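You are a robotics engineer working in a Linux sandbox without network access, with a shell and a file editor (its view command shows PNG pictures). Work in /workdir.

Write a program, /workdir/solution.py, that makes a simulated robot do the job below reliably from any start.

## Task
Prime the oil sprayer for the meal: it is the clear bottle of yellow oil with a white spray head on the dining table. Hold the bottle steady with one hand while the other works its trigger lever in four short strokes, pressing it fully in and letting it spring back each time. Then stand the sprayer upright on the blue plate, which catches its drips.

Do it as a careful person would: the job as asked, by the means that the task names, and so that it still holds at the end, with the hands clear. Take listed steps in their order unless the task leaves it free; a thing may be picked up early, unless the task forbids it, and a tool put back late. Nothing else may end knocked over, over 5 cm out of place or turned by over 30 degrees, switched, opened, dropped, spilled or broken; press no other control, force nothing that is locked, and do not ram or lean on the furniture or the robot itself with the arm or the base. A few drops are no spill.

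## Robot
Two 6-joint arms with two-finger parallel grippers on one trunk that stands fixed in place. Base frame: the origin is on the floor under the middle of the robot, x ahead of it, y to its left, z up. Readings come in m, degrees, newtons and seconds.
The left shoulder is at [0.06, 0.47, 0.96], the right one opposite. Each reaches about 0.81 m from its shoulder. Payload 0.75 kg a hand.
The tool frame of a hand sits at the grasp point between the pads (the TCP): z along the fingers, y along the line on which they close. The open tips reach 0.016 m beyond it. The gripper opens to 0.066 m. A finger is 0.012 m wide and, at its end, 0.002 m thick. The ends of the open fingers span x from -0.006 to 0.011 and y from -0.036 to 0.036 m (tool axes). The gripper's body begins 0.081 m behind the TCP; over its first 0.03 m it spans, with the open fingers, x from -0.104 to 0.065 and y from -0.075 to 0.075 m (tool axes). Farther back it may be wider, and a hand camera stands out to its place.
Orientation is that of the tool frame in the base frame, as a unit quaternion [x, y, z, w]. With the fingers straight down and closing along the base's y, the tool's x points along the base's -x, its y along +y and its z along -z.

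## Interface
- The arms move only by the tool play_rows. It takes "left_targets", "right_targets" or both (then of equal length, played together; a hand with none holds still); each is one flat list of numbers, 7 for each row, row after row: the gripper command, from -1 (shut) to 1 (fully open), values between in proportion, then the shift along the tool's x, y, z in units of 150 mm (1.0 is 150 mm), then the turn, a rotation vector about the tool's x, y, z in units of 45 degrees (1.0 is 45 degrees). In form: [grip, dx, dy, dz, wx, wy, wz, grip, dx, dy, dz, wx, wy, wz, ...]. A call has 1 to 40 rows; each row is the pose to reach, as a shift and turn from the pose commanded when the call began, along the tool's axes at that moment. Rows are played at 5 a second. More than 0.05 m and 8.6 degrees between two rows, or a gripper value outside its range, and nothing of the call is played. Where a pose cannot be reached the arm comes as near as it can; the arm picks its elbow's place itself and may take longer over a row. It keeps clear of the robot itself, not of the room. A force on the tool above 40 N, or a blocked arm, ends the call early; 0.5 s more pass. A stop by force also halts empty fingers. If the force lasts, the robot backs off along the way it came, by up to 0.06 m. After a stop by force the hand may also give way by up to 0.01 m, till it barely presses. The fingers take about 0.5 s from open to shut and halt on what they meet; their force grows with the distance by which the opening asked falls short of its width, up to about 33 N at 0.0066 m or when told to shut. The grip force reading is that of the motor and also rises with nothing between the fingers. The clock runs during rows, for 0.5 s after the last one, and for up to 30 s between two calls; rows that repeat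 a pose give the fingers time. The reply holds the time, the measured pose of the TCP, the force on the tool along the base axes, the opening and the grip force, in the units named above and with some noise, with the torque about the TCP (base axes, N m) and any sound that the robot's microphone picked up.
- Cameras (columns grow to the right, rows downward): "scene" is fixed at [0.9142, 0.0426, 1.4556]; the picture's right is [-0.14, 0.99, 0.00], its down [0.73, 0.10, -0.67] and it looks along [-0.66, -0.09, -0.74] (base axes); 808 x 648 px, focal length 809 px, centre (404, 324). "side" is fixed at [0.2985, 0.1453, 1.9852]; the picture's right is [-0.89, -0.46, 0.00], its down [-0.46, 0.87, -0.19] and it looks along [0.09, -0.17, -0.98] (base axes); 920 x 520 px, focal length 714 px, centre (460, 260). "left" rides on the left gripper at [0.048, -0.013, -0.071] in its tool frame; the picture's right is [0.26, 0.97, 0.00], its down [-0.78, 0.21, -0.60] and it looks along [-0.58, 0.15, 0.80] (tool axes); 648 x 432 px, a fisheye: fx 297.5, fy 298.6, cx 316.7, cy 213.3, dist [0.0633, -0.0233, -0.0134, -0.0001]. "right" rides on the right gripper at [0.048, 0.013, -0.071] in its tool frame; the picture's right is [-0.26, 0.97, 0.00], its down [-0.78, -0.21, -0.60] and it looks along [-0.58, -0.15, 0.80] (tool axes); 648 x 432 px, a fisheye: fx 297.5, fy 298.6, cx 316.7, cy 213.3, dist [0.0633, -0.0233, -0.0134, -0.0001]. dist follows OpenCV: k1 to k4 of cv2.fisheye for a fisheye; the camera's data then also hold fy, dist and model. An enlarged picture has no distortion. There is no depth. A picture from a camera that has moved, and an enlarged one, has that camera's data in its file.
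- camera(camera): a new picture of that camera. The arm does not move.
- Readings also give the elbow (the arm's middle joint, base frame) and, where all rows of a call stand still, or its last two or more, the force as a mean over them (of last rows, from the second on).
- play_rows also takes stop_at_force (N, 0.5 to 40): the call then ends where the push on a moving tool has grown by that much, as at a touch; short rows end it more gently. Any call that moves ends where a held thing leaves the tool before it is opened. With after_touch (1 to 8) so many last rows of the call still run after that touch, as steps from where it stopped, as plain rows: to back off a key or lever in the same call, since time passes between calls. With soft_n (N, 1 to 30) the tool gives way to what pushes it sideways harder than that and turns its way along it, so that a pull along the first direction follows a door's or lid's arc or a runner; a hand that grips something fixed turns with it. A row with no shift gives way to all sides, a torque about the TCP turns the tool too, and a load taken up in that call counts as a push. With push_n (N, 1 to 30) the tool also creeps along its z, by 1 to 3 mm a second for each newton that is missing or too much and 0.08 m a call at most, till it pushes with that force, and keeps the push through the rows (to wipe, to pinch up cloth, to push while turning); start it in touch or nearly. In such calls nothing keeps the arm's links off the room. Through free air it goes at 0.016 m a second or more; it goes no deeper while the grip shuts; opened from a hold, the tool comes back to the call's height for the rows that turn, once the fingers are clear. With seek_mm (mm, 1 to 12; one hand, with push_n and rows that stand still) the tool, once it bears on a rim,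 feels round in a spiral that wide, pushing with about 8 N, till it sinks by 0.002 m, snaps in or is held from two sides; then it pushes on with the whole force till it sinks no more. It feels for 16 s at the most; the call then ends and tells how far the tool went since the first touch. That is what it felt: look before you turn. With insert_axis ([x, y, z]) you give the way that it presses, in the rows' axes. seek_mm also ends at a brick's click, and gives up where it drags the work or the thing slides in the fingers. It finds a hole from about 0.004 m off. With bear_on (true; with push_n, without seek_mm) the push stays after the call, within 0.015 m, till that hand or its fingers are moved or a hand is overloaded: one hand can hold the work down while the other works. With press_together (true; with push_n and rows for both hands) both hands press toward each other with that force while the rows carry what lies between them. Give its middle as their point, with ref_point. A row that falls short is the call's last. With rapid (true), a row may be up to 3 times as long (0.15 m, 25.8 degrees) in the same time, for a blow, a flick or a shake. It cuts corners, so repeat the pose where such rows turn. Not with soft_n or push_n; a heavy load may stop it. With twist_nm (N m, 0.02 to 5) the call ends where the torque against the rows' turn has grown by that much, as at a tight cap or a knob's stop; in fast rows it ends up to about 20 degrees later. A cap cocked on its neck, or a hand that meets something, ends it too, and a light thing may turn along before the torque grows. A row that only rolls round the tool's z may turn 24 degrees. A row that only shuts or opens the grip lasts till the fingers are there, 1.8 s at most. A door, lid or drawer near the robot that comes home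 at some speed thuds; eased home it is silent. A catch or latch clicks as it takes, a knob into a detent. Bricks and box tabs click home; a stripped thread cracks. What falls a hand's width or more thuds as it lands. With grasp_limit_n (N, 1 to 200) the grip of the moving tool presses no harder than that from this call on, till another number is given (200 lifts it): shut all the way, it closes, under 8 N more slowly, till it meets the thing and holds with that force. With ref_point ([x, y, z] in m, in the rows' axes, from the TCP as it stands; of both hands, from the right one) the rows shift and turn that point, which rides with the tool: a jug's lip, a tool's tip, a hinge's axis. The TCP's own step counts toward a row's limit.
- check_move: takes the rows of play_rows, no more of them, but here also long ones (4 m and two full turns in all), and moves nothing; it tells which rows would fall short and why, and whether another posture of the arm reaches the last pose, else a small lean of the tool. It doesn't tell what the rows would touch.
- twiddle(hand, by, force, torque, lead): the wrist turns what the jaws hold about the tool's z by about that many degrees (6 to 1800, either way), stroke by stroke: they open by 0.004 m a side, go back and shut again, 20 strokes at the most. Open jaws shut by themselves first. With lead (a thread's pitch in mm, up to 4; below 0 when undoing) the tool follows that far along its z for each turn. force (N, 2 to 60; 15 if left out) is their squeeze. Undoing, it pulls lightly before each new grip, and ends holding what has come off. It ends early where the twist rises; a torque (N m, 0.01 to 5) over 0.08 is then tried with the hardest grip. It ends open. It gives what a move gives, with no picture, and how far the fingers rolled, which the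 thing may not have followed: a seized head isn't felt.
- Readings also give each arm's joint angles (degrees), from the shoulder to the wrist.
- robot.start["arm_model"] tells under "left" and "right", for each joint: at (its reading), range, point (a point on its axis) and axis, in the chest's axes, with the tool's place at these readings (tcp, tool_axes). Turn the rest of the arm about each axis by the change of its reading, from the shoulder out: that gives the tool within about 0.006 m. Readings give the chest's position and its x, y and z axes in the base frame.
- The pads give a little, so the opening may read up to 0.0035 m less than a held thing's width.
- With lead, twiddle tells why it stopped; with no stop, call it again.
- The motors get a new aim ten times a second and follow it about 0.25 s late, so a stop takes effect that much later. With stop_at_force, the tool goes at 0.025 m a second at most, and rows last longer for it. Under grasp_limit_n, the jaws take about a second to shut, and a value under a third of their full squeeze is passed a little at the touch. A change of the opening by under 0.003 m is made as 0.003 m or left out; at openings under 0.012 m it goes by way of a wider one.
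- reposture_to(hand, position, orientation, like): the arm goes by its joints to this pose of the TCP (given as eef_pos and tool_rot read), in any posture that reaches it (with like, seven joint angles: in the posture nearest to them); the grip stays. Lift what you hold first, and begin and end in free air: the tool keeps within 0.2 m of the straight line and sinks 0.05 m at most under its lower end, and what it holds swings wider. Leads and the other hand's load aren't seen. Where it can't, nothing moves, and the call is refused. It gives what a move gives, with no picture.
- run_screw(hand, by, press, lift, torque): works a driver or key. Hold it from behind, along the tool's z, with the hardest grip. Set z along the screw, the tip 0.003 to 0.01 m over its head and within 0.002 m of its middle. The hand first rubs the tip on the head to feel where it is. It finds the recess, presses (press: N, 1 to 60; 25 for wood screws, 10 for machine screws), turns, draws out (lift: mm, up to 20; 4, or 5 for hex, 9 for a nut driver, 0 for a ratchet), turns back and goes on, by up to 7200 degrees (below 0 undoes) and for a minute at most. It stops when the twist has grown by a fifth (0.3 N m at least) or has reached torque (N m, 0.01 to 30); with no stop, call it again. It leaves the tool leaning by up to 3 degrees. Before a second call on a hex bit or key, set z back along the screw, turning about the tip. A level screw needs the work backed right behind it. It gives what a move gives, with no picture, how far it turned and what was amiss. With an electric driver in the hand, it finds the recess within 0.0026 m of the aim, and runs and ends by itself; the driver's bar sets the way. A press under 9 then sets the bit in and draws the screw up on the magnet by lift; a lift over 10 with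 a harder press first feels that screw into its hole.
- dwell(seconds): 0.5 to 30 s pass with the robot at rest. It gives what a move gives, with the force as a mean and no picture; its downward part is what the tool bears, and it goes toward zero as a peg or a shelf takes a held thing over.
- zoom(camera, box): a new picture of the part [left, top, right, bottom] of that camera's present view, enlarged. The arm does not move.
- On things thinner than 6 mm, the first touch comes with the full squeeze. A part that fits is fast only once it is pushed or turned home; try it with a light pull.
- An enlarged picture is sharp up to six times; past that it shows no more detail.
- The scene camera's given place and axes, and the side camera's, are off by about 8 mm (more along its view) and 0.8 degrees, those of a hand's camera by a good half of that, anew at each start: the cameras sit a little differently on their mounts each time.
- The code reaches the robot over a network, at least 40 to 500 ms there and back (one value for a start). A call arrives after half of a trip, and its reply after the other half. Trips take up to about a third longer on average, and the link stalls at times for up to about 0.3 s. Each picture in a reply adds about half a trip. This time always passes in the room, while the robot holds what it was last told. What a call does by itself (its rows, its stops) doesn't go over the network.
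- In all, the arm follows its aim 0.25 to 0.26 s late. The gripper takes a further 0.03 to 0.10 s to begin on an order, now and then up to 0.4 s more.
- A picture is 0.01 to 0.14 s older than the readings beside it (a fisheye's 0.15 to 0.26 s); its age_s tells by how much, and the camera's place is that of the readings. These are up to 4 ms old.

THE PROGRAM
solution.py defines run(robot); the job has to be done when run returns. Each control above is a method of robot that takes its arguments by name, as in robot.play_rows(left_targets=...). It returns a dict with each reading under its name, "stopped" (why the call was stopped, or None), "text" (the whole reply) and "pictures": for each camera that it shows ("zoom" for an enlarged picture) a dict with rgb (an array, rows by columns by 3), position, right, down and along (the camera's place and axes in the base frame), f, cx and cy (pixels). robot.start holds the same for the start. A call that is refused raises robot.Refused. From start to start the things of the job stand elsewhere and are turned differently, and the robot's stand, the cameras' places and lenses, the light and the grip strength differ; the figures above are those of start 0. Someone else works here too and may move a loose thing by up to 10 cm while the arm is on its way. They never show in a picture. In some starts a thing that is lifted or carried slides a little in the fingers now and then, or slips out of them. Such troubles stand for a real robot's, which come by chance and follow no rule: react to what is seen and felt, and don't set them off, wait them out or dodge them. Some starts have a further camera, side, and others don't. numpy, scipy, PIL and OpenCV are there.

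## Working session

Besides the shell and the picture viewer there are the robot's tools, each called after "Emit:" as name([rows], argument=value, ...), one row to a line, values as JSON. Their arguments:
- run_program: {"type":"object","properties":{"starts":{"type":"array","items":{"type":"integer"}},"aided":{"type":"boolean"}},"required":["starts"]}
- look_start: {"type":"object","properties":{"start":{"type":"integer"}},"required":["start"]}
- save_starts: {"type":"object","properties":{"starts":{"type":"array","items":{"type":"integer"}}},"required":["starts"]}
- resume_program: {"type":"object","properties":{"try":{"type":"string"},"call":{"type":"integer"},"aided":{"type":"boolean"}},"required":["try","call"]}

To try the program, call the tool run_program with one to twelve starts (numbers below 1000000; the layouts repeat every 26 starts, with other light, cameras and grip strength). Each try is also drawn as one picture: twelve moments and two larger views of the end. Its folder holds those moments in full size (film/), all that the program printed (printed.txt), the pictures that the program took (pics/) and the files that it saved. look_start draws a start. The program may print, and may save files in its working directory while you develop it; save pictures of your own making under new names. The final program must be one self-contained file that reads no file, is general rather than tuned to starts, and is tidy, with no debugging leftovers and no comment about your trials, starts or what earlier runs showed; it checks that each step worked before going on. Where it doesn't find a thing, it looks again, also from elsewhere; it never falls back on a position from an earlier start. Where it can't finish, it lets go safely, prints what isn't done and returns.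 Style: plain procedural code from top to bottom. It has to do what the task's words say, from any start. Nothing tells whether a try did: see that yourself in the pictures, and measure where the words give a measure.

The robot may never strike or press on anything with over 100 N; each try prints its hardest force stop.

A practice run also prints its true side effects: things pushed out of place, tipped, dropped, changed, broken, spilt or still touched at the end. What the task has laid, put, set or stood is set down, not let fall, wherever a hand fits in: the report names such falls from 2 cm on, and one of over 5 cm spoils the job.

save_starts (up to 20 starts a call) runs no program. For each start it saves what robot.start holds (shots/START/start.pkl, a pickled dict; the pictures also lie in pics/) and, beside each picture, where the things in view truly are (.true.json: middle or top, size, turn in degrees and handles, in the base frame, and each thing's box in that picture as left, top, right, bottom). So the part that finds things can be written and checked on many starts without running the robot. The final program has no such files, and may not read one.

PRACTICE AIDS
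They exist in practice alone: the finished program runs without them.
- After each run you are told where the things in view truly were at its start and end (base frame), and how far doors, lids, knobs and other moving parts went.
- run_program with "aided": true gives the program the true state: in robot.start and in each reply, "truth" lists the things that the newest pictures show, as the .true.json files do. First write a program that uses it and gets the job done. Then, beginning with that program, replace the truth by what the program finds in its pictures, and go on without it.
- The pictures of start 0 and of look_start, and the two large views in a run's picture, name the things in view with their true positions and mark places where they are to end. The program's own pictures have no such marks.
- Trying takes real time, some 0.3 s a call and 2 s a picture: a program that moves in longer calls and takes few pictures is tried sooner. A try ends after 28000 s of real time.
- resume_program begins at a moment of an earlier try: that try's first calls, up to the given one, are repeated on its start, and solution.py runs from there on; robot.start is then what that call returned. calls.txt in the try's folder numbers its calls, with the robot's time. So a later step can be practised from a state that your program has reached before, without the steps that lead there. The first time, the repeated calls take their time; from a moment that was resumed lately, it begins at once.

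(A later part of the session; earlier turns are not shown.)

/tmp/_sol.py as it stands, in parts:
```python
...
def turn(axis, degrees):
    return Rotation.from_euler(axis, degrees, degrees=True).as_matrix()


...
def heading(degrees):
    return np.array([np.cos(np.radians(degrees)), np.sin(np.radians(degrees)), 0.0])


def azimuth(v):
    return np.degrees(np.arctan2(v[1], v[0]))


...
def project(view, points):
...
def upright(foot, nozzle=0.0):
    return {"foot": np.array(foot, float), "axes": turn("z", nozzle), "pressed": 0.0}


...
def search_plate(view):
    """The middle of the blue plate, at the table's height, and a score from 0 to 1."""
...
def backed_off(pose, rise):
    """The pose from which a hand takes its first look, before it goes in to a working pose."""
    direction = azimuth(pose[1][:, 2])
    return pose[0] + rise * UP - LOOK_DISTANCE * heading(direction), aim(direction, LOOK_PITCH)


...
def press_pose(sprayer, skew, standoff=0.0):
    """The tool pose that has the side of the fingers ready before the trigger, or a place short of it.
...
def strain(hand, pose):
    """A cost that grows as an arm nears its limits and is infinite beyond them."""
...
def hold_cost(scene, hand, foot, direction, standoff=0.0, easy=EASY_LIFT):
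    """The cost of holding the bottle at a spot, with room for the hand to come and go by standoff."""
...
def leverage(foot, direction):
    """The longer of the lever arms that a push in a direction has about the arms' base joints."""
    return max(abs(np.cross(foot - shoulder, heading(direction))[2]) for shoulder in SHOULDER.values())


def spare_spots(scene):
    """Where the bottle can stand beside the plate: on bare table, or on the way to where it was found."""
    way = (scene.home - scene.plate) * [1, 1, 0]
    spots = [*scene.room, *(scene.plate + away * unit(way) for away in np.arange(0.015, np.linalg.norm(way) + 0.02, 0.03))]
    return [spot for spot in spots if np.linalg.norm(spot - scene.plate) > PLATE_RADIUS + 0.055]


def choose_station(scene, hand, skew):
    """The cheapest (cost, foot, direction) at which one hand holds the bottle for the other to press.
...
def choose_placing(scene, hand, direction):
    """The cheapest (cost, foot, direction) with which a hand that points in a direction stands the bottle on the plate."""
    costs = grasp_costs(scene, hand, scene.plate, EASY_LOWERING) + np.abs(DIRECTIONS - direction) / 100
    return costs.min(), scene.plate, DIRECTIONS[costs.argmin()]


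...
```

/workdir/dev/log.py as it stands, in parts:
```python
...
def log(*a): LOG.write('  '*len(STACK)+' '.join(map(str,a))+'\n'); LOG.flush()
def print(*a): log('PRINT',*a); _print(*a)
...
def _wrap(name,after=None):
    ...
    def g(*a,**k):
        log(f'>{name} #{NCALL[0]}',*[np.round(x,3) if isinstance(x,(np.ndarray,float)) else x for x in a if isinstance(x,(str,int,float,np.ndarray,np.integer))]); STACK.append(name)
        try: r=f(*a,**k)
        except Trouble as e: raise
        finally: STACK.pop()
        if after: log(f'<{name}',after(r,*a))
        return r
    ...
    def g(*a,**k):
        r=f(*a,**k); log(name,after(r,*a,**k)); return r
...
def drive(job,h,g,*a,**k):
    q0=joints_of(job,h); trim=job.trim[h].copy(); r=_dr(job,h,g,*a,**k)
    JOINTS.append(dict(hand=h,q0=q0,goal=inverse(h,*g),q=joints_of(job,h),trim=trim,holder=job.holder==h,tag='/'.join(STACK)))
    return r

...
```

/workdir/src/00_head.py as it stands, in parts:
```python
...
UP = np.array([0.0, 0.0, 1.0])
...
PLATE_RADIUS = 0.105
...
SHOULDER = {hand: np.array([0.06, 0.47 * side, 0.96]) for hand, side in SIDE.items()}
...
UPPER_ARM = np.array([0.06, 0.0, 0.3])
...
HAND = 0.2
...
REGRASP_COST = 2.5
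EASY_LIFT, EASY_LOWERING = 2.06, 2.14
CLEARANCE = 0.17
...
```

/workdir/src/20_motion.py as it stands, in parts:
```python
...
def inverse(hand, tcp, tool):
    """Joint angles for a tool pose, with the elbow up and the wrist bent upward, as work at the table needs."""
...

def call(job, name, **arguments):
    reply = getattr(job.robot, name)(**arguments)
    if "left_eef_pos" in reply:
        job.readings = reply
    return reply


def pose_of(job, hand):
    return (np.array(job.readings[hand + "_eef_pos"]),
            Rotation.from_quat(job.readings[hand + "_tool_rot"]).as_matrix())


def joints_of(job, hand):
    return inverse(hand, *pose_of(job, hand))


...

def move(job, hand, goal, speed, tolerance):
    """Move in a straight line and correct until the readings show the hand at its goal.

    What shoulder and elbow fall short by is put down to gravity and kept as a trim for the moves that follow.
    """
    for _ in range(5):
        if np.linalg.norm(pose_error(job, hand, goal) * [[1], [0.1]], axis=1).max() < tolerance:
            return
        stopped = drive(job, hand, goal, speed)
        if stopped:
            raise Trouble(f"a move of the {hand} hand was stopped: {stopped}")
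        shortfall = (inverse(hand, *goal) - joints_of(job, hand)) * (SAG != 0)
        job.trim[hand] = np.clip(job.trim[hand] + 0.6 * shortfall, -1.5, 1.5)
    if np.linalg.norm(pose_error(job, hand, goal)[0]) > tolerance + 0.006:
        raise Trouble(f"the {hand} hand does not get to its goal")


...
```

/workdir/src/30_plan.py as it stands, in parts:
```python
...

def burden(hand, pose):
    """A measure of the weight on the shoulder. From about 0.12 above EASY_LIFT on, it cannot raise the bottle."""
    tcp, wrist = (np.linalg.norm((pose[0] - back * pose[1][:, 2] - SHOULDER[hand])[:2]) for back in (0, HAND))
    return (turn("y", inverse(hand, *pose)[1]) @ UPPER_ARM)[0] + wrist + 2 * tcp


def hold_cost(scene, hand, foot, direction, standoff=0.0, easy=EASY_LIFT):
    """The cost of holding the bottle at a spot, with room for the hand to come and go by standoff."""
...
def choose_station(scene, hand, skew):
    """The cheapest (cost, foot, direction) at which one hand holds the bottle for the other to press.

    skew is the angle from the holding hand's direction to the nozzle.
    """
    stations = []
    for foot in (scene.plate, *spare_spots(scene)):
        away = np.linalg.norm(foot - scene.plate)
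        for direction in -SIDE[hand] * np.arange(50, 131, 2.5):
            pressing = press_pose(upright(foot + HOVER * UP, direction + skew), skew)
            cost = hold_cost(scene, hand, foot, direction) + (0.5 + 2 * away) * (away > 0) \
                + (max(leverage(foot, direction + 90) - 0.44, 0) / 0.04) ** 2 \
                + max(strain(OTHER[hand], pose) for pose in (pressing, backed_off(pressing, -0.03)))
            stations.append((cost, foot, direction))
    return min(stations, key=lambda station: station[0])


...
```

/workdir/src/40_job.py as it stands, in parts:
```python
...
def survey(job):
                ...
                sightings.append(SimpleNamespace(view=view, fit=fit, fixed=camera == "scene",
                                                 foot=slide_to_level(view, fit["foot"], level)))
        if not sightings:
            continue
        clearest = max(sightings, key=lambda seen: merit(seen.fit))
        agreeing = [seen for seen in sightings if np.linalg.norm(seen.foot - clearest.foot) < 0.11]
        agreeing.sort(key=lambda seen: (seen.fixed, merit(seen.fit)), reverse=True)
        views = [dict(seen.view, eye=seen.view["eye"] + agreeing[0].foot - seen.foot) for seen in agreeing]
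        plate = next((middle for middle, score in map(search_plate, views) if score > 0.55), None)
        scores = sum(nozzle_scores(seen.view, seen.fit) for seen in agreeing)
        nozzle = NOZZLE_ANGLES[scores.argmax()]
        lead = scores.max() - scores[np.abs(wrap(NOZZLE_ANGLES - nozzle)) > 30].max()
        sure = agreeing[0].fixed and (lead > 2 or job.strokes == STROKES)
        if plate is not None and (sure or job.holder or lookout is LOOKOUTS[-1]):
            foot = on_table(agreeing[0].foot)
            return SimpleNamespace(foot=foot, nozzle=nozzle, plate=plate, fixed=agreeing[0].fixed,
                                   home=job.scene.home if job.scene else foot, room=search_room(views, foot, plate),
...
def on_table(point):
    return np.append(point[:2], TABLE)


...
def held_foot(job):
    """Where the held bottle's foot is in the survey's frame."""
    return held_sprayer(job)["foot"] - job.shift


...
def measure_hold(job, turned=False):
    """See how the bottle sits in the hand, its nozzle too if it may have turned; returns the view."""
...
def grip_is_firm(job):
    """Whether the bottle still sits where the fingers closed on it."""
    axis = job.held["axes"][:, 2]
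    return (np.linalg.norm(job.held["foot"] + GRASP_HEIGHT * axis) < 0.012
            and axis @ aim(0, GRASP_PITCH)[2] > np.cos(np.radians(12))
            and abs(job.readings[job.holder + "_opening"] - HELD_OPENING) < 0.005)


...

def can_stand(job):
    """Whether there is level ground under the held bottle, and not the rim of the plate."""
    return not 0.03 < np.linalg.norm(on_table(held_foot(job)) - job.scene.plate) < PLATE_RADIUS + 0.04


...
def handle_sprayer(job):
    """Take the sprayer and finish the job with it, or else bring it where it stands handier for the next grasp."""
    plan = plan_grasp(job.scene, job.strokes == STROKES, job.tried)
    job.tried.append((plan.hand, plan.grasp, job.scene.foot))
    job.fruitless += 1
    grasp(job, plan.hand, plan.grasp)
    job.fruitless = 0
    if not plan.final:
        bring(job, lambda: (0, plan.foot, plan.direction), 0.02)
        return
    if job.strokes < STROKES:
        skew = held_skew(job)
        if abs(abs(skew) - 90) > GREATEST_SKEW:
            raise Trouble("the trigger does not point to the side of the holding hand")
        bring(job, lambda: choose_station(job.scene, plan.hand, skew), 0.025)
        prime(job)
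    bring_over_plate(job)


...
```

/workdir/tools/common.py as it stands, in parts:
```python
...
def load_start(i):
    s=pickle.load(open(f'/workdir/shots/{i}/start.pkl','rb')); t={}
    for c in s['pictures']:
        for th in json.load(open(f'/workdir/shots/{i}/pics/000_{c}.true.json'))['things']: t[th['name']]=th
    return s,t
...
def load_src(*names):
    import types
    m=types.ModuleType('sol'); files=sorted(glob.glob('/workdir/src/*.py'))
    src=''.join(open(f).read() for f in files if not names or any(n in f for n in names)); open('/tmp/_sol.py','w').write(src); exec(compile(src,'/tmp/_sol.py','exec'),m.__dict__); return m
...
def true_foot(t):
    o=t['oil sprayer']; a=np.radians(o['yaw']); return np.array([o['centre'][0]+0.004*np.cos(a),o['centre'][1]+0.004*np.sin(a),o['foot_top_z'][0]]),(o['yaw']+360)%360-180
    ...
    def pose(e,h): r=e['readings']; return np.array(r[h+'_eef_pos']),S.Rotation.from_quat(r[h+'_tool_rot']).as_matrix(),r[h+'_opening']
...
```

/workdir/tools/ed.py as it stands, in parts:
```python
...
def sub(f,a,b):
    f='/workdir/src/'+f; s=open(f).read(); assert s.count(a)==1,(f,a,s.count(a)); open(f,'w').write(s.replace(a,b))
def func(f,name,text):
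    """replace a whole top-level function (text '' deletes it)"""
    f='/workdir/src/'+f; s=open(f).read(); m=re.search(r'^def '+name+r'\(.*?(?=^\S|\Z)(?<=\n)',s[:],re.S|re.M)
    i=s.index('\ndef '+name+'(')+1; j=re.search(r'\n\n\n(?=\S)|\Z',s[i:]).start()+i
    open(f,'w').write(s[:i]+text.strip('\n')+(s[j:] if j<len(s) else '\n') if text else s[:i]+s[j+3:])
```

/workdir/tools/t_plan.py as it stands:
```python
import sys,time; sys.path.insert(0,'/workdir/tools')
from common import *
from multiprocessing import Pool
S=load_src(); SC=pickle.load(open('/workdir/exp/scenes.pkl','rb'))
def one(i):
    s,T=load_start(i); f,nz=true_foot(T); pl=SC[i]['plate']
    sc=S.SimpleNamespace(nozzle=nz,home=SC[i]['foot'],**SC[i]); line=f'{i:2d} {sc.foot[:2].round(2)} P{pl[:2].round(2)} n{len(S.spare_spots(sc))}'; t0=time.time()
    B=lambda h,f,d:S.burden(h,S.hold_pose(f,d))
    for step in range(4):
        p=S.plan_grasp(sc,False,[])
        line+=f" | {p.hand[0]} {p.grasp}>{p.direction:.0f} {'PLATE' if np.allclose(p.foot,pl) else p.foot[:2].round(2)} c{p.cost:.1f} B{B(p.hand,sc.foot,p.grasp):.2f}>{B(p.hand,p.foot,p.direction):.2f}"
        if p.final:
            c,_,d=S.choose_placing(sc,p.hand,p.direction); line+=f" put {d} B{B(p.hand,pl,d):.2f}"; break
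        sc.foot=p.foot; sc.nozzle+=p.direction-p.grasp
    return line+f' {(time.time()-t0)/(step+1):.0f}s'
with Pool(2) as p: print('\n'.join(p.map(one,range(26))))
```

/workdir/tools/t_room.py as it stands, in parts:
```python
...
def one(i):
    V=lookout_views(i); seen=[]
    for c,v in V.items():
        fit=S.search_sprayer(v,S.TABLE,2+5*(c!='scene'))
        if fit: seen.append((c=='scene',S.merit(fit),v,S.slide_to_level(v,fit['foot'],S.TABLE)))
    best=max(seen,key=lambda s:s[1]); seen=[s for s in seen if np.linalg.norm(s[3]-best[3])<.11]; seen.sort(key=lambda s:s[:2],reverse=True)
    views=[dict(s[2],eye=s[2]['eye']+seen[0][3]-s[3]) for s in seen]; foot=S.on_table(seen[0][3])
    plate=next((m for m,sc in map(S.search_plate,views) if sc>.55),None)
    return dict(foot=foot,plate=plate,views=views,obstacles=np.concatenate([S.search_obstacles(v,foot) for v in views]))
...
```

```bash
cd /workdir; export OMP_NUM_THREADS=1 OPENBLAS_NUM_THREADS=1; python3 - <<'E'
import sys; sys.path.insert(0,'tools')
from common import *
S=load_src(); R=pickle.load(open('/tmp/surv.pkl','rb'))
for i,r in enumerate(R):
    s,T=load_start(i); pl=np.array([*T['side plate']['centre'][:2],.75]); f,_=true_foot(T); pl=pl+r['foot']-f
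    out=[]
    for v in r['views']:
        ring=np.array([pl+.135*S.heading(a)+[0,0,.02] for a in range(0,360,10)]); b=v['blue'].copy()
        cv2.fillPoly(b,[S.project(v,ring).astype(np.int32)],0); full=S.search_plate(dict(v,blue=b))[1]
        errs=[]
        if v['dist'] is None:
          for a0 in (0,90,180,270):
            ring=np.array([pl+.135*S.heading(a)+[0,0,.02] for a in range(a0-10,a0+200,10)]); b=v['blue'].copy()
            cv2.fillPoly(b,[S.project(v,ring).astype(np.int32)],0); m,sc=S.search_plate(dict(v,blue=b)); errs.append(f'{sc:.2f}/{np.linalg.norm(m-pl)*1000:.0f}')
        out.append(f'{full:.2f} '+' '.join(errs))
    print(i,' | '.join(out))
E
```

```text
0 0.00 0.25/30 0.42/122 0.31/13 0.31/17 | 0.01 
1 0.04 0.23/102 0.40/112 0.33/100 0.22/101 | 0.00  | 0.01 
2 0.06 0.25/30 0.27/29 0.23/100 0.23/103 | 0.01 
3 0.07 0.24/103 0.21/102 0.20/99 0.25/30 | 0.04 
4 0.02 0.08/31 0.13/129 0.20/104 0.17/27 | 0.02 
5 0.07 0.25/101 0.32/101 0.42/113 0.25/28 | 0.01 
6 0.03 0.23/102 0.41/102 0.34/102 0.26/30 | 0.04 
7 0.04 0.20/102 0.23/100 0.23/26 0.17/102 | 0.04 
8 0.03 0.22/103 0.24/27 0.39/112 0.30/11 | 0.00 
9 0.01 0.22/107 0.24/29 0.22/103 0.21/103 | 0.04 
10 0.00 0.18/29 0.20/24 0.21/102 0.18/107 | 0.02 
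11 0.06 0.26/28 0.26/28 0.27/26 0.27/26 | 0.00 
12 0.00 0.20/20 0.20/103 0.11/140 0.13/11 | 0.00 
13 0.03 0.33/8 0.21/26 0.31/33 0.31/30 | 0.02  | 0.00 
14 0.01 0.21/100 0.23/98 0.21/100 0.20/19 | 0.02 
15 0.00 0.46/15 0.25/108 0.26/104 0.58/2 | 0.00 
16 0.08 0.24/26 0.23/101 0.24/103 0.23/25 | 0.00  | 0.00 
17 0.00 0.19/25 0.15/31 0.35/6 0.20/30 | 0.01 
18 0.03 0.23/101 0.23/31 0.21/102 0.21/102 | 0.07 
19 0.07 0.26/27 0.37/100 0.24/101 0.25/26 | 0.00  | 0.02 
20 0.08 0.22/102 0.27/114 0.25/100 0.22/100 | 0.00  | 0.06 
21 0.01 0.23/102 0.28/15 0.18/98 0.21/109 | 0.00 
22 0.03 0.23/103 0.22/100 0.21/101 0.19/26 | 0.07 
23 0.06 0.21/106 0.26/28 0.27/30 0.22/102 | 0.00  | 0.04 
24 0.02 0.22/102 0.30/101 0.41/112 0.23/101 | 0.05 
25 0.00 0.14/19 0.08/116 0.19/133 0.18/33 | 0.08 
```

```bash
cd /workdir; export OMP_NUM_THREADS=1 OPENBLAS_NUM_THREADS=1; sed -i 's/if score > 0.55), None)/if score > 0.45), None)/' src/40_job.py; sed -i 's/if sc>.55/if sc>.45/' tools/t_room.py; rm /tmp/surv.pkl; python3 tools/t_room.py; python3 tools/t_plan.py
```

```text
 0 [ 0.5  -0.11] P[0.52 0.08] n30 | r 55>78 [ 0.5 -0.1] c5.8 B1.75>1.83 put 50 B2.24 3s
 1 [ 0.35 -0.21] P[0.55 0.03] n32 | r 130>-25 [ 0.4  -0.12] c7.7 B1.44>1.69 | r 110>70 [ 0.4  -0.12] c2.1 B1.66>1.50 put 50 B2.18 3s
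 2 [ 0.61 -0.21] P[0.54 0.04] n37 | r 40>-35 [ 0.51 -0.21] c19.9 B1.90>1.76 | r 85>88 [ 0.51 -0.14] c16.5 B1.72>1.84 put 50 B2.16 3s
 3 [ 0.64 -0.18] P[0.5  0.07] n43 | r 0>75 [ 0.47 -0.1 ] c2.4 B2.03>1.73 put 55 B2.16 4s
 4 [ 0.55 -0.13] P[0.52 0.06] n14 | r 30>75 [ 0.5  -0.11] c4.3 B1.83>1.80 put 50 B2.20 1s
 5 [ 0.64 -0.17] P[0.52 0.12] n36 | r 0>-15 [ 0.49 -0.13] c12.3 B2.06>1.82 | r 90>-5 [ 0.49 -0.05] c10.1 B1.81>1.97 | l -50>-82 PLATE c7.0 B2.11>1.86 put -85 B1.87 3s
 6 [ 0.54 -0.04] P[0.49 0.12] n29 | r 35>65 [ 0.46 -0.05] c4.2 B1.99>1.80 | l -70>-75 PLATE c1.5 B2.06>1.75 put -75 B1.75 3s
 7 [ 0.56 -0.11] P[0.51 0.09] n33 | r -15>90 [ 0.49 -0.16] c9.5 B2.02>1.74 | r -25>78 [ 0.49 -0.09] c6.2 B1.77>1.82 put 50 B2.24 3s
 8 [ 0.61 -0.13] P[0.51 0.12] n36 | r 0>85 [ 0.49 -0.06] c7.5 B2.04>1.91 | l -50>-80 PLATE c4.3 B2.11>1.85 put -80 B1.85 3s
 9 [ 0.45 -0.06] P[0.47 0.11] n44 | r 70>15 [ 0.45 -0.05] c3.2 B1.77>1.81 | l -35>-75 PLATE c0.5 B2.05>1.71 put -75 B1.71 4s
10 [ 0.54 -0.19] P[ 0.48 -0.02] n52 | r -45>88 PLATE c2.5 B1.93>1.98 put 85 B1.97 5s
11 [ 0.51 -0.17] P[0.46 0.06] n33 | r 0>65 [ 0.51 -0.17] c4.2 B1.72>1.71 | r -15>75 [ 0.46 -0.11] c1.4 B1.78>1.69 put 75 B2.09 3s
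12 [ 0.59 -0.17] P[0.51 0.06] n34 | r -15>15 [ 0.59 -0.17] c5.3 B1.98>1.88 | r -15>75 [ 0.49 -0.12] c2.6 B1.98>1.76 put 55 B2.17 3s
13 [ 0.54 -0.02] P[0.51 0.25] n46 | r 20>20 [ 0.51 -0.  ] c4.0 B2.06>2.04 | l -30>-80 [0.48 0.07] c1.4 B2.03>1.85 put -80 B1.65 4s
14 [ 0.61 -0.17] P[0.48 0.03] n50 | r 30>92 PLATE c2.1 B1.91>2.10 put 85 B2.08 4s
15 [ 0.54 -0.17] P[0.56 0.08] n34 | r -20>85 [ 0.54 -0.17] c22.6 B1.87>1.88 | r -20>78 [ 0.51 -0.09] c19.6 B1.87>1.88 put 50 B2.34 3s
16 [ 0.33 -0.17] P[ 0.51 -0.07] n53 | r 120>55 [ 0.58 -0.27] c4.4 B1.42>1.76 | r 0>80 PLATE c0.7 B1.72>1.91 put 80 B1.91 5s
17 [ 0.54 -0.14] P[0.53 0.09] n3 | r 85>-20 [ 0.54 -0.14] c13.6 B1.89>1.91 | r 85>80 [ 0.53 -0.08] c10.6 B1.89>1.98 put 50 B2.28 0s
18 [ 0.45 -0.11] P[0.46 0.17] n27 | r 5>5 [0.45 0.  ] c4.3 B1.68>1.99 | l -5>-90 [0.45 0.  ] c1.7 B1.98>1.96 put -90 B1.65 3s
19 [ 0.32 -0.17] P[ 0.54 -0.03] n39 | r 125>115 [ 0.41 -0.2 ] c5.7 B1.44>1.58 | r -35>70 [ 0.4  -0.12] c1.5 B1.56>1.51 put 70 B2.06 3s
20 [ 0.35 -0.13] P[ 0.54 -0.02] n44 | r 115>10 [ 0.51 -0.19] c4.7 B1.53>1.63 | r 80>70 [ 0.39 -0.12] c1.0 B1.73>1.47 put 70 B2.07 4s
21 [ 0.67 -0.13] P[ 0.5  -0.01] n40 | r 30>10 [ 0.58 -0.16] c10.3 B2.19>1.88 | r 60>88 PLATE c1.2 B1.91>2.07 put 85 B2.06 4s
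22 [ 0.53 -0.06] P[0.49 0.22] n39 | r -5>90 [ 0.49 -0.  ] c4.6 B2.02>2.07 | l -80>-82 [0.51 0.06] c1.4 B2.03>1.96 put -80 B1.63 3s
23 [ 0.3  -0.19] P[0.52 0.02] n42 | r 135>105 [ 0.39 -0.08] c5.6 B1.39>1.70 | l -50>-102 [ 0.39 -0.08] c1.5 B1.99>2.08 put -85 B2.06 4s
24 [ 0.52 -0.14] P[0.51 0.07] n32 | r -5>75 [ 0.48 -0.11] c2.7 B1.80>1.76 put 55 B2.18 3s
25 [ 0.52 -0.05] P[0.51 0.13] n29 | r 5>75 [ 0.48 -0.05] c7.4 B2.00>1.88 | l -50>-80 PLATE c4.5 B2.08>1.82 put -80 B1.82 3s
```

```bash
cd /workdir; export OMP_NUM_THREADS=1 OPENBLAS_NUM_THREADS=1; sed -i 's/EASY_LIFT, EASY_LOWERING = 2.06, 2.14/EASY_LIFT, EASY_LOWERING = 2.06, 2.26/' src/00_head.py; python3 tools/t_plan.py; grep -h -B3 STOPPED runs/02[5-8]_*/log.txt | cut -c1-220 | head -70
```

```text
 0 [ 0.5  -0.11] P[0.52 0.08] n30 | r 55>78 [ 0.5 -0.1] c2.1 B1.75>1.83 put 55 B2.24 3s
 1 [ 0.35 -0.21] P[0.55 0.03] n32 | r 130>-25 [ 0.4  -0.12] c7.1 B1.44>1.69 | r 110>70 [ 0.4  -0.12] c1.5 B1.66>1.50 put 60 B2.19 3s
 2 [ 0.61 -0.21] P[0.54 0.04] n37 | r 40>-35 [ 0.51 -0.21] c19.6 B1.90>1.76 | r 85>88 [ 0.51 -0.14] c16.2 B1.72>1.84 put 65 B2.18 3s
 3 [ 0.64 -0.18] P[0.5  0.07] n43 | r 0>75 [ 0.47 -0.1 ] c2.2 B2.03>1.73 put 70 B2.18 4s
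 4 [ 0.55 -0.13] P[0.52 0.06] n14 | r 30>75 [ 0.5  -0.11] c2.6 B1.83>1.80 put 60 B2.21 1s
 5 [ 0.64 -0.17] P[0.52 0.12] n36 | r -5>95 [ 0.49 -0.13] c9.0 B2.07>1.84 | r -20>82 [ 0.49 -0.05] c5.7 B1.84>1.92 put 55 B2.34 3s
 6 [ 0.54 -0.04] P[0.49 0.12] n29 | r 75>80 [ 0.49 -0.08] c3.2 B2.05>1.85 put 55 B2.29 3s
 7 [ 0.56 -0.11] P[0.51 0.09] n33 | r -15>90 [ 0.49 -0.16] c5.4 B2.02>1.74 | r -25>78 [ 0.49 -0.09] c2.1 B1.77>1.82 put 60 B2.24 3s
 8 [ 0.61 -0.13] P[0.51 0.12] n36 | r 45>82 [ 0.49 -0.06] c3.7 B1.99>1.90 put 55 B2.31 3s
 9 [ 0.45 -0.06] P[0.47 0.11] n44 | r 70>15 [ 0.45 -0.05] c3.2 B1.77>1.81 | l -35>-75 PLATE c0.5 B2.05>1.71 put -75 B1.71 4s
10 [ 0.54 -0.19] P[ 0.48 -0.02] n52 | r -45>88 PLATE c2.5 B1.93>1.98 put 85 B1.97 5s
11 [ 0.51 -0.17] P[0.46 0.06] n33 | r 0>65 [ 0.51 -0.17] c4.2 B1.72>1.71 | r -15>75 [ 0.46 -0.11] c1.4 B1.78>1.69 put 75 B2.09 3s
12 [ 0.59 -0.17] P[0.51 0.06] n34 | r -15>15 [ 0.59 -0.17] c4.9 B1.98>1.88 | r -15>75 [ 0.49 -0.12] c2.2 B1.98>1.76 put 65 B2.18 3s
13 [ 0.54 -0.02] P[0.51 0.25] n46 | r 20>20 [ 0.51 -0.  ] c4.0 B2.06>2.04 | l -30>-80 [0.48 0.07] c1.4 B2.03>1.85 put -80 B1.65 4s
14 [ 0.61 -0.17] P[0.48 0.03] n50 | r 30>92 PLATE c2.1 B1.91>2.10 put 85 B2.08 5s
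15 [ 0.54 -0.17] P[0.56 0.08] n34 | r -20>85 [ 0.54 -0.17] c9.2 B1.87>1.88 | r -20>78 [ 0.51 -0.09] c6.1 B1.87>1.88 put 50 B2.34 3s
16 [ 0.33 -0.17] P[ 0.51 -0.07] n53 | r 120>55 [ 0.58 -0.27] c4.4 B1.42>1.76 | r 0>80 PLATE c0.7 B1.72>1.91 put 80 B1.91 5s
17 [ 0.54 -0.14] P[0.53 0.09] n3 | r 85>-20 [ 0.54 -0.14] c6.1 B1.89>1.91 | r 85>80 [ 0.53 -0.08] c3.1 B1.89>1.98 put 50 B2.28 0s
18 [ 0.45 -0.11] P[0.46 0.17] n27 | r 5>5 [0.45 0.  ] c4.3 B1.68>1.99 | l -5>-90 [0.45 0.  ] c1.7 B1.98>1.96 put -90 B1.65 3s
19 [ 0.32 -0.17] P[ 0.54 -0.03] n39 | r 125>115 [ 0.41 -0.2 ] c5.7 B1.44>1.58 | r -35>70 [ 0.4  -0.12] c1.5 B1.56>1.51 put 70 B2.06 4s
20 [ 0.35 -0.13] P[ 0.54 -0.02] n44 | r 115>10 [ 0.51 -0.19] c4.7 B1.53>1.63 | r 80>70 [ 0.39 -0.12] c1.0 B1.73>1.47 put 70 B2.07 4s
21 [ 0.67 -0.13] P[ 0.5  -0.01] n40 | r 30>10 [ 0.58 -0.16] c10.3 B2.19>1.88 | r 60>88 PLATE c1.2 B1.91>2.07 put 85 B2.06 4s
22 [ 0.53 -0.06] P[0.49 0.22] n39 | r -5>90 [ 0.49 -0.  ] c4.6 B2.02>2.07 | l -80>-82 [0.51 0.06] c1.4 B2.03>1.96 put -80 B1.63 4s
23 [ 0.3  -0.19] P[0.52 0.02] n42 | r 135>105 [ 0.39 -0.08] c5.6 B1.39>1.70 | l -50>-102 [ 0.39 -0.08] c1.5 B1.99>2.08 put -85 B2.06 4s
24 [ 0.52 -0.14] P[0.51 0.07] n32 | r -5>75 [ 0.48 -0.11] c2.0 B1.80>1.76 put 65 B2.19 3s
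25 [ 0.52 -0.05] P[0.51 0.13] n29 | r 60>80 [ 0.48 -0.07] c4.8 B1.94>1.85 put 55 B2.33 3s
  trigger_angle -3.5 grip point in tool [-1.7 -0.6 -2.3] axis [-54.4  -4.6 -17.3] nozzle 83.0 [true (0.496,-0.097,0.791) nz 174 tilt 4 trig -0.0] push 20.8 F [15.0, 6.0] o0.0576 c1.48
  >stroke #54 left 1.0
    trigger_angle 19.25 grip point in tool [-1.7 -0.8 -2.5] axis [-54.4  -4.8 -17.4] nozzle 82.4 [true (0.498,-0.096,0.793) nz 174 tilt 6 trig 20.0] push 20.8 F [18.0, 22.0] o0.0576 c1.46
    STOPPED play_rows stopped in row 4 (left hand): the force on the tool passed its limit at 40 N (the readings are from after the stop); the commanded pose is now the measured one | t: 78.4
--
  hold grip point in tool [-0.7  0.   0.6] axis [-55.4  -0.2 -14.5] nozzle 82.9 c1.24 z0.750 [true (0.541,-0.193,0.750) nz 38 tilt 0 trig -0.0]
<grasp grip point in tool [-0.7  0.   0.6] axis [-55.4  -0.2 -14.5] nozzle 82.9 shift [ 0.009 -0.007 -0.011] [true (0.541,-0.193,0.750) nz 38 tilt 0 trig -0.0]
>carry #18 [ 0.476 -0.016  0.75 ] 95.0
  STOPPED play_rows stopped in row 6 (right hand): the held thing left the tool; the commanded pose is now the measured one | t: 32.5
--
  hold grip point in tool [ 0.4 -0.4  1.3] axis [-55.3   0.3 -15.1] nozzle 60.5 c0.93 z0.750 [true (0.591,-0.171,0.750) nz 45 tilt 0 trig -0.0]
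<grasp grip point in tool [ 0.4 -0.4  1.3] axis [-55.3   0.3 -15.1] nozzle 60.5 shift [-0.014 -0.006  0.01 ] [true (0.591,-0.171,0.750) nz 45 tilt 0 trig -0.0]
>carry #21 [ 0.592 -0.171  0.75 ] 20
  STOPPED play_rows stopped in row 7 (right hand): the held thing left the tool; the commanded pose is now the measured one | t: 47.9
--
  hold grip point in tool [ 2.8 -0.3  1.9] axis [-55.6   0.5 -13.7] nozzle 81.2 c0.92 z0.750 [true (0.589,-0.167,0.750) nz 46 tilt 0 trig -0.0]
<grasp grip point in tool [ 2.8 -0.3  1.9] axis [-55.6   0.5 -13.7] nozzle 81.2 shift [-0.023 -0.007  0.008] [true (0.589,-0.167,0.750) nz 46 tilt 0 trig -0.0]
>carry #48 [ 0.567 -0.098  0.75 ] 90.0
  STOPPED play_rows stopped in row 7 (right hand): the held thing left the tool; the commanded pose is now the measured one | t: 113.1
--
  set_grip r [ 0.577 -0.168  0.922] F[-5 -6  0] o0.0655 [true (0.589,-0.166,0.750) nz 42 tilt 0 trig -0.0]
>withdraw #52 right
  drive r [ 0.499 -0.116  0.884] F[-4 -7  1] o0.0658 err [ -5.1  -0.6 -38.3] [-0.1  0.   0.4] t124.3 [true (0.526,-0.116,0.747) nz 44 tilt 38 trig -0.0]
  STOPPED reposture_to stopped (right hand): the force on the tool passed its limit at 58 N (the readings are from after the stop); the commanded pose is now the measured one | t: 125.8
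--
  hold grip point in tool [-0.7 -0.1 -1.3] axis [-55.4  -0.3 -14.5] nozzle 92.7 c1.16 z0.750 [true (0.519,-0.053,0.750) nz 148 tilt 0 trig -0.0]
<grasp grip point in tool [-0.7 -0.1 -1.3] axis [-55.4  -0.3 -14.5] nozzle 92.7 shift [ 0.012 -0.013 -0.002] [true (0.519,-0.053,0.750) nz 148 tilt 0 trig -0.0]
>carry #35 [ 0.518 -0.036  0.75 ] 82.5
  STOPPED play_rows stopped in row 5 (right hand): the held thing left the tool; the commanded pose is now the measured one | t: 82.9
--
  hold grip point in tool [-2.1  0.2 -1. ] axis [-55.2   0.3 -15.2] nozzle 82.1 z0.750 [true (0.543,-0.193,0.750) nz 39 tilt 0 trig -0.0]
<grasp grip point in tool [-2.1  0.2 -1. ] axis [-55.2   0.3 -15.2] nozzle 82.1 shift [ 0.01  -0.008 -0.011] [true (0.543,-0.193,0.750) nz 39 tilt 0 trig -0.0]
>carry #16 [ 0.476 -0.016  0.75 ] 95.0
  STOPPED play_rows stopped in row 6 (right hand): the held thing left the tool; the commanded pose is now the measured one | t: 27.3
--
  hold grip point in tool [-2.7  0.4  2.3] axis [-55.8  -0.2 -12.8] nozzle 86.3 z0.750 [true (0.542,-0.188,0.750) nz 37 tilt 0 trig -0.0]
<grasp grip point in tool [-2.7  0.4  2.3] axis [-55.8  -0.2 -12.8] nozzle 86.3 shift [ 0.01  -0.008 -0.011] [true (0.542,-0.188,0.750) nz 37 tilt 0 trig -0.0]
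>carry #39 [ 0.476 -0.016  0.75 ] 92.5
  STOPPED play_rows stopped in row 7 (right hand): the held thing left the tool; the commanded pose is now the measured one | t: 66.2
--
  search_plate [0.514 0.056 0.75 ] 0.71 true [0.51, 0.07, 0.761]
<survey foot [ 0.592 -0.189  0.75 ] nz 76 plate [0.514 0.056 0.75 ] obst 59 [true (0.588,-0.180,0.797) nz 77 tilt 2 trig -0.0]
>set_down #63
  STOPPED play_rows stopped in row 6 (right hand): the held thing left the tool; the commanded pose is now the measured one | t: 123.8
--
plan_grasp namespace(hand='right', grasp=(-35), foot=array([ 0.43309428, -0.07361349,  0.75      ]), direction=(90), final=False, cost=(3.786804002573815))
>grasp #57 right -35
  travel r [ 0.285 -0.186  1.031] F[ 5 15 -6] o0.0661 err [-1.3  0.5 -1.3] q[77.5, -2.4, 0.0, 113.9, 125.6, -77.2, -33.6] t102.3
  STOPPED reposture_to stopped (right hand): the force on the tool passed its limit at 45 N (the readings are from after the stop); the commanded pose is now the measured one | t: 103.9
--
  drive r [ 0.574 -0.173  0.904] F[ 5  4 -9] o0.0585 err [-0.1 -0.6 -4.9] [-0.1  0.3 -0. ] t48.1 [true (0.590,-0.172,0.783) nz 45 tilt 1 trig -0.0]
  fit [12] foot [ 0.5804 -0.1806  0.7935] lean [-1.8  3.7] nz 44.7 q [0.62, 0.36, 1.05]
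  hold grip point in tool [-1.8  0.3  2.5] axis [-55.    0.  -16.2] nozzle 61.6 z0.784 [true (0.590,-0.172,0.783) nz 45 tilt 1 trig -0.0]
  STOPPED play_rows stopped in row 9 (right hand): the held thing left the tool; the commanded pose is now the measured one | t: 52.2
--
  hold grip point in tool [-0.3 -0.3 -0.5] axis [-55.4  -0.2 -14.4] nozzle 169.4 z0.750 [true (0.580,-0.184,0.750) nz 42 tilt 0 trig -0.0]
<grasp grip point in tool [-0.3 -0.3 -0.5] axis [-55.4  -0.2 -14.4] nozzle 169.4 shift [-0.008  0.006  0.011] [true (0.580,-0.184,0.750) nz 42 tilt 0 trig -0.0]
>carry #149 [ 0.582 -0.186  0.75 ] 45
  STOPPED play_rows stopped in row 7 (right hand): the held thing left the tool; the commanded pose is now the measured one | t: 302.4
--
  hold grip point in tool [-0.7 -0.7 -0.2] axis [-55.4  -0.1 -14.8] nozzle 103.7 z0.750 [true (0.569,-0.117,0.750) nz 156 tilt 0 trig -0.0]
<grasp grip point in tool [-0.7 -0.7 -0.2] axis [-55.4  -0.1 -14.8] nozzle 103.7 shift [-0.019  0.025  0.008] [true (0.569,-0.117,0.750) nz 156 tilt 0 trig -0.0]
>carry #260 [0.516 0.052 0.75 ] 90.0
  STOPPED play_rows stopped in row 6 (right hand): the held thing left the tool; the commanded pose is now the measured one | t: 533.6
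--
>carry #413 [ 0.552 -0.084  0.75 ] 80.0
  fit [179] foot [0.4948 0.0737 0.7954] lean [-1.2 -2.2] nz -169.4 q [0.55, 0.7, 0.94]
  hold grip point in tool [ 1.3  0.3 -2.1] axis [-55.3  -0.2 -15. ] nozzle 100.3 z0.787 [true (0.524,0.061,0.795) nz 178 tilt 2 trig -0.0]
  STOPPED play_rows stopped in row 4 (right hand): the force on the tool passed its limit at 40 N (the readings are from after the stop); the commanded pose is now the measured one | t: 839.1
--
```

```bash
cd /workdir; export OMP_NUM_THREADS=1 OPENBLAS_NUM_THREADS=1; python3 - <<'E'
import sys; sys.path.insert(0,'tools')
from common import *
S=load_src(); SC=pickle.load(open('/workdir/exp/scenes.pkl','rb'))
for i in (2,15,5):
    sc=S.SimpleNamespace(nozzle=0,home=SC[i]['foot'],**SC[i])
    print(i,sc.obstacles.min(0).round(2),sc.obstacles.max(0).round(2),len(sc.obstacles),[ (S.choose_station(sc,h,k)) for h in('right',) for k in(90,-90)],S.choose_placing(sc,'right',90))
    for foot in [sc.plate]+[p for p in S.spare_spots(sc) if p[0]<sc.plate[0]+.01 and p[1]>sc.plate[1]-.22]:
        d=85; skew=90; pr=S.press_pose(S.upright(foot+S.HOVER*S.UP,d+skew),skew)
        print('  ',foot.round(2),'hold',round(S.hold_cost(sc,'right',foot,d),2),'lev',round(S.leverage(foot,d+90),3),'press',[round(S.strain('left',p),2) for p in(pr,S.backed_off(pr,-.03))])
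E
```

```text
2 [ 0.62 -0.38  0.75] [ 0.68 -0.34  0.75] 34 [(np.float64(15.920490852250138), array([ 0.511, -0.139,  0.75 ]), np.float64(87.5)), (np.float64(inf), array([0.536, 0.036, 0.75 ]), np.float64(50.0))] (np.float64(0.30294043734839615), array([0.536, 0.036, 0.75 ]), np.int64(65))
   [0.54 0.04 0.75] hold 13.6 lev 0.546 press [np.float64(0.0), np.float64(0.0)]
   [ 0.51 -0.16  0.75] hold 0.0 lev 0.592 press [inf, np.float64(0.16)]
   [ 0.51 -0.14  0.75] hold 0.0 lev 0.567 press [inf, np.float64(0.04)]
   [0.51 0.21 0.75] hold inf lev 0.718 press [np.float64(0.2), np.float64(0.26)]
   [0.51 0.24 0.75] hold inf lev 0.743 press [np.float64(0.29), np.float64(0.37)]
   [ 0.54 -0.16  0.75] hold 0.01 lev 0.59 press [inf, np.float64(0.47)]
   [ 0.54 -0.14  0.75] hold 0.0 lev 0.565 press [inf, np.float64(0.23)]
   [0.54 0.21 0.75] hold inf lev 0.72 press [np.float64(0.23), np.float64(0.31)]
   [0.54 0.24 0.75] hold inf lev 0.745 press [np.float64(0.31), np.float64(0.42)]
15 [ 0.66 -0.37  0.75] [ 0.72 -0.32  0.75] 50 [(np.float64(2.1098333181003426), array([ 0.514, -0.093,  0.75 ]), np.float64(77.5)), (np.float64(40.84161274414913), array([ 0.514, -0.093,  0.75 ]), np.float64(110.0))] (np.float64(4.0322273572843494), array([0.564, 0.082, 0.75 ]), np.int64(50))
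   [0.56 0.08 0.75] hold inf lev 0.594 press [np.float64(0.01), np.float64(0.03)]
   [ 0.51 -0.12  0.75] hold 0.0 lev 0.546 press [np.float64(0.84), np.float64(0.0)]
   [ 0.51 -0.09  0.75] hold 0.0 lev 0.521 press [np.float64(0.35), np.float64(0.0)]
   [ 0.54 -0.12  0.75] hold 0.0 lev 0.544 press [inf, np.float64(0.13)]
   [ 0.54 -0.09  0.75] hold 0.0 lev 0.519 press [np.float64(0.91), np.float64(0.03)]
   [ 0.56 -0.12  0.75] hold 0.04 lev 0.542 press [inf, np.float64(0.44)]
   [ 0.56 -0.09  0.75] hold 0.12 lev 0.517 press [inf, np.float64(0.24)]
   [ 0.55 -0.08  0.75] hold 0.04 lev 0.508 press [np.float64(1.01), np.float64(0.06)]
   [ 0.55 -0.11  0.75] hold 0.0 lev 0.538 press [inf, np.float64(0.18)]
5 [ 0.63 -0.32  0.75] [ 0.82 -0.04  0.75] 32 [(np.float64(1.418563469329317), array([ 0.493, -0.053,  0.75 ]), np.float64(82.5)), (np.float64(13.41454506148091), array([ 0.493, -0.053,  0.75 ]), np.float64(97.5))] (np.float64(4.261859110740475), array([0.518, 0.122, 0.75 ]), np.int64(55))
   [0.52 0.12 0.75] hold inf lev 0.63 press [np.float64(0.03), np.float64(0.04)]
   [ 0.49 -0.08  0.75] hold 0.0 lev 0.508 press [np.float64(0.05), np.float64(0.0)]
   [ 0.49 -0.05  0.75] hold 0.0 lev 0.483 press [np.float64(0.0), np.float64(0.0)]
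   [ 0.52 -0.08  0.75] hold 0.0 lev 0.506 press [np.float64(0.24), np.float64(0.0)]
   [ 0.52 -0.05  0.75] hold 0.0 lev 0.481 press [np.float64(0.07), np.float64(0.0)]
```

```bash
cd /workdir; export OMP_NUM_THREADS=1 OPENBLAS_NUM_THREADS=1; python3 - <<'E'
import sys; sys.path.insert(0,'tools')
from ed import *
sub('00_head.py','EASY_LIFT, EASY_LOWERING = 2.06, 2.26','EASY_LIFT, HARDEST_LIFT, EASY_LOWERING = 2.06, 2.13, 2.26')
func('30_plan.py','burden','')
sub('20_motion.py','def call(job, name','''def burden(hand, pose):
    """A measure of the weight on the shoulder. Not far above HARDEST_LIFT, it can hold the bottle but not raise it."""
    tcp, wrist = (np.linalg.norm((pose[0] - back * pose[1][:, 2] - SHOULDER[hand])[:2]) for back in (0, HAND))
    return (turn("y", inverse(hand, *pose)[1]) @ UPPER_ARM)[0] + wrist + 2 * tcp


def call(job, name''')
sub('20_motion.py','def move(job, hand, goal','''def overburdened(job, hand):
    return hand == job.holder and burden(hand, pose_of(job, hand)) > HARDEST_LIFT


def spare_shoulder(job, hand, goal):
    """The goal, put a little farther out if that saves an overburdened shoulder from having to rise."""
    base, shoulder = joints_of(job, hand)[:2]
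    for farther in np.arange(0, 0.021, 0.002) * overburdened(job, hand):
        eased = goal[0] + farther * heading(base), goal[1]
        if inverse(hand, *eased)[1] > shoulder:
            return eased
    return goal


def move(job, hand, goal''')
sub('20_motion.py','''    for _ in range(5):
        if np.linalg.norm(pose_error''','''    for _ in range(5):
        goal = spare_shoulder(job, hand, goal)
        if np.linalg.norm(pose_error''')
sub('30_plan.py','''    for foot in (scene.plate, *spare_spots(scene)):
        away = np.linalg.norm(foot - scene.plate)
''','''    for foot in (scene.plate, scene.plate + 0.02 * heading(azimuth(SHOULDER[hand] - scene.plate)), *spare_spots(scene)):
''')
sub('30_plan.py','''hold_cost(scene, hand, foot, direction) + (0.5 + 2 * away) * (away > 0) \\''','''hold_cost(scene, hand, foot, direction, easy=HARDEST_LIFT) + 5 * np.linalg.norm(foot - scene.plate) \\''')
func('40_job.py','can_stand','''
def can_stand(job, shift=0):
    """Whether there is level ground under the held bottle, or so far beside it, and not the rim of the plate."""
    return not 0.035 < np.linalg.norm(on_table(held_foot(job) + shift) - job.scene.plate) < PLATE_RADIUS + 0.04


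def draw_in(job):
    """Slide a bottle that stands too far out to be lifted a little way toward the shoulder."""
    hand = job.holder
    for _ in range(4):
        inward = -0.015 * heading(joints_of(job, hand)[0])
        if not (overburdened(job, hand) and can_stand(job, inward) and grip_is_firm(job)):
            return
        tcp, tool = pose_of(job, hand)
        drive(job, hand, (tcp + inward + 0.002 * UP, tool), 0.03)
        measure_hold(job)
''')
sub('40_job.py','''    job.fruitless = 0
''','''    job.fruitless = 0
    draw_in(job)
''')
E
cat >> dev/log.py <<'E'
_wrap('draw_in')
_ss=spare_shoulder
def spare_shoulder(job,h,g):
    r=_ss(job,h,g)
    if overburdened(job,h): log('burden',round(burden(h,pose_of(job,h)),3),'eased',np.round((r[0]-g[0])*1e3,1),'shoulder',joints_of(job,h)[1].round(1),'->',inverse(h,*r)[1].round(1))
    return r
E
python3 tools/t_plan.py; tools/build.sh dev/log.py
```

```text
 0 [ 0.5  -0.11] P[0.52 0.08] n30 | r 55>78 [ 0.5 -0.1] c2.1 B1.75>1.83 put 55 B2.24 3s
 1 [ 0.35 -0.21] P[0.55 0.03] n32 | r 130>-15 [ 0.43 -0.1 ] c6.9 B1.44>1.75 | l -60>-85 [0.54 0.04] c1.8 B2.10>2.08 put -75 B2.11 3s
 2 [ 0.61 -0.21] P[0.54 0.04] n37 | r -20>92 [0.52 0.02] c5.4 B1.99>2.20 put 65 B2.18 3s
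 3 [ 0.64 -0.18] P[0.5  0.07] n43 | r 0>75 [ 0.47 -0.1 ] c2.2 B2.03>1.73 put 70 B2.18 4s
 4 [ 0.55 -0.13] P[0.52 0.06] n14 | r 30>75 [ 0.5  -0.11] c2.7 B1.83>1.80 put 60 B2.21 1s
 5 [ 0.64 -0.17] P[0.52 0.12] n36 | r -5>95 [ 0.49 -0.13] c9.0 B2.07>1.84 | r -20>82 [ 0.49 -0.05] c5.7 B1.84>1.92 put 55 B2.34 3s
 6 [ 0.54 -0.04] P[0.49 0.12] n29 | r 75>82 [ 0.46 -0.05] c3.2 B2.05>1.85 put 55 B2.29 3s
 7 [ 0.56 -0.11] P[0.51 0.09] n33 | r -15>90 [ 0.49 -0.16] c5.5 B2.02>1.74 | r -25>78 [ 0.49 -0.09] c2.1 B1.77>1.82 put 60 B2.24 3s
 8 [ 0.61 -0.13] P[0.51 0.12] n36 | r 45>82 [ 0.49 -0.06] c3.7 B1.99>1.90 put 55 B2.31 3s
 9 [ 0.45 -0.06] P[0.47 0.11] n44 | r 70>15 [ 0.45 -0.05] c3.2 B1.77>1.81 | l -35>-75 PLATE c0.5 B2.05>1.71 put -75 B1.71 4s
10 [ 0.54 -0.19] P[ 0.48 -0.02] n52 | r -45>88 PLATE c2.5 B1.93>1.98 put 85 B1.97 4s
11 [ 0.51 -0.17] P[0.46 0.06] n33 | r 0>-15 [ 0.46 -0.16] c3.6 B1.72>1.67 | r 85>98 [0.45 0.05] c0.9 B1.64>2.10 put 85 B2.12 3s
12 [ 0.59 -0.17] P[0.51 0.06] n34 | r -15>15 [ 0.59 -0.17] c4.9 B1.98>1.88 | r -15>75 [ 0.49 -0.12] c2.3 B1.98>1.76 put 65 B2.18 3s
13 [ 0.54 -0.02] P[0.51 0.25] n46 | r 20>20 [ 0.51 -0.  ] c4.1 B2.06>2.04 | l -30>-80 [0.48 0.07] c1.4 B2.03>1.85 put -80 B1.65 4s
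14 [ 0.61 -0.17] P[0.48 0.03] n50 | r 30>92 [0.47 0.01] c1.0 B1.91>2.04 put 85 B2.08 5s
15 [ 0.54 -0.17] P[0.56 0.08] n34 | r -20>85 [ 0.54 -0.17] c9.2 B1.87>1.88 | r -20>78 [ 0.51 -0.09] c6.2 B1.87>1.88 put 50 B2.34 3s
16 [ 0.33 -0.17] P[ 0.51 -0.07] n53 | r 120>55 [ 0.58 -0.27] c4.4 B1.42>1.76 | r 0>80 PLATE c0.7 B1.72>1.91 put 80 B1.91 5s
17 [ 0.54 -0.14] P[0.53 0.09] n3 | r 85>-20 [ 0.54 -0.14] c6.1 B1.89>1.91 | r 85>80 [ 0.53 -0.08] c3.1 B1.89>1.98 put 50 B2.28 0s
18 [ 0.45 -0.11] P[0.46 0.17] n27 | r 5>5 [0.45 0.  ] c4.3 B1.68>1.99 | l -5>-90 [0.45 0.  ] c1.7 B1.98>1.96 put -90 B1.65 3s
19 [ 0.32 -0.17] P[ 0.54 -0.03] n39 | r 125>115 [ 0.41 -0.2 ] c5.5 B1.44>1.58 | r -35>85 [ 0.52 -0.04] c1.3 B1.56>2.04 put 80 B2.09 4s
20 [ 0.35 -0.13] P[ 0.54 -0.02] n44 | r 115>10 [ 0.51 -0.19] c4.7 B1.53>1.63 | r 80>72 [ 0.4 -0.1] c1.0 B1.73>1.53 put 70 B2.07 5s
21 [ 0.67 -0.13] P[ 0.5  -0.01] n40 | r 30>10 [ 0.58 -0.16] c10.0 B2.19>1.88 | r 60>88 [ 0.49 -0.02] c0.8 B1.91>2.00 put 85 B2.06 4s
22 [ 0.53 -0.06] P[0.49 0.22] n39 | r -5>90 [ 0.49 -0.  ] c4.6 B2.02>2.07 | l -80>-82 [0.51 0.06] c1.4 B2.03>1.96 put -80 B1.63 4s
23 [ 0.3  -0.19] P[0.52 0.02] n42 | r 135>105 [ 0.39 -0.08] c5.4 B1.39>1.70 | l -50>-102 [ 0.39 -0.08] c1.4 B1.99>2.08 put -85 B2.06 4s
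24 [ 0.52 -0.14] P[0.51 0.07] n32 | r -5>75 [ 0.48 -0.11] c2.0 B1.80>1.76 put 65 B2.19 3s
25 [ 0.52 -0.05] P[0.51 0.13] n29 | r 60>85 [ 0.52 -0.04] c4.9 B1.94>2.03 put 55 B2.33 3s
1379 solution.py
```

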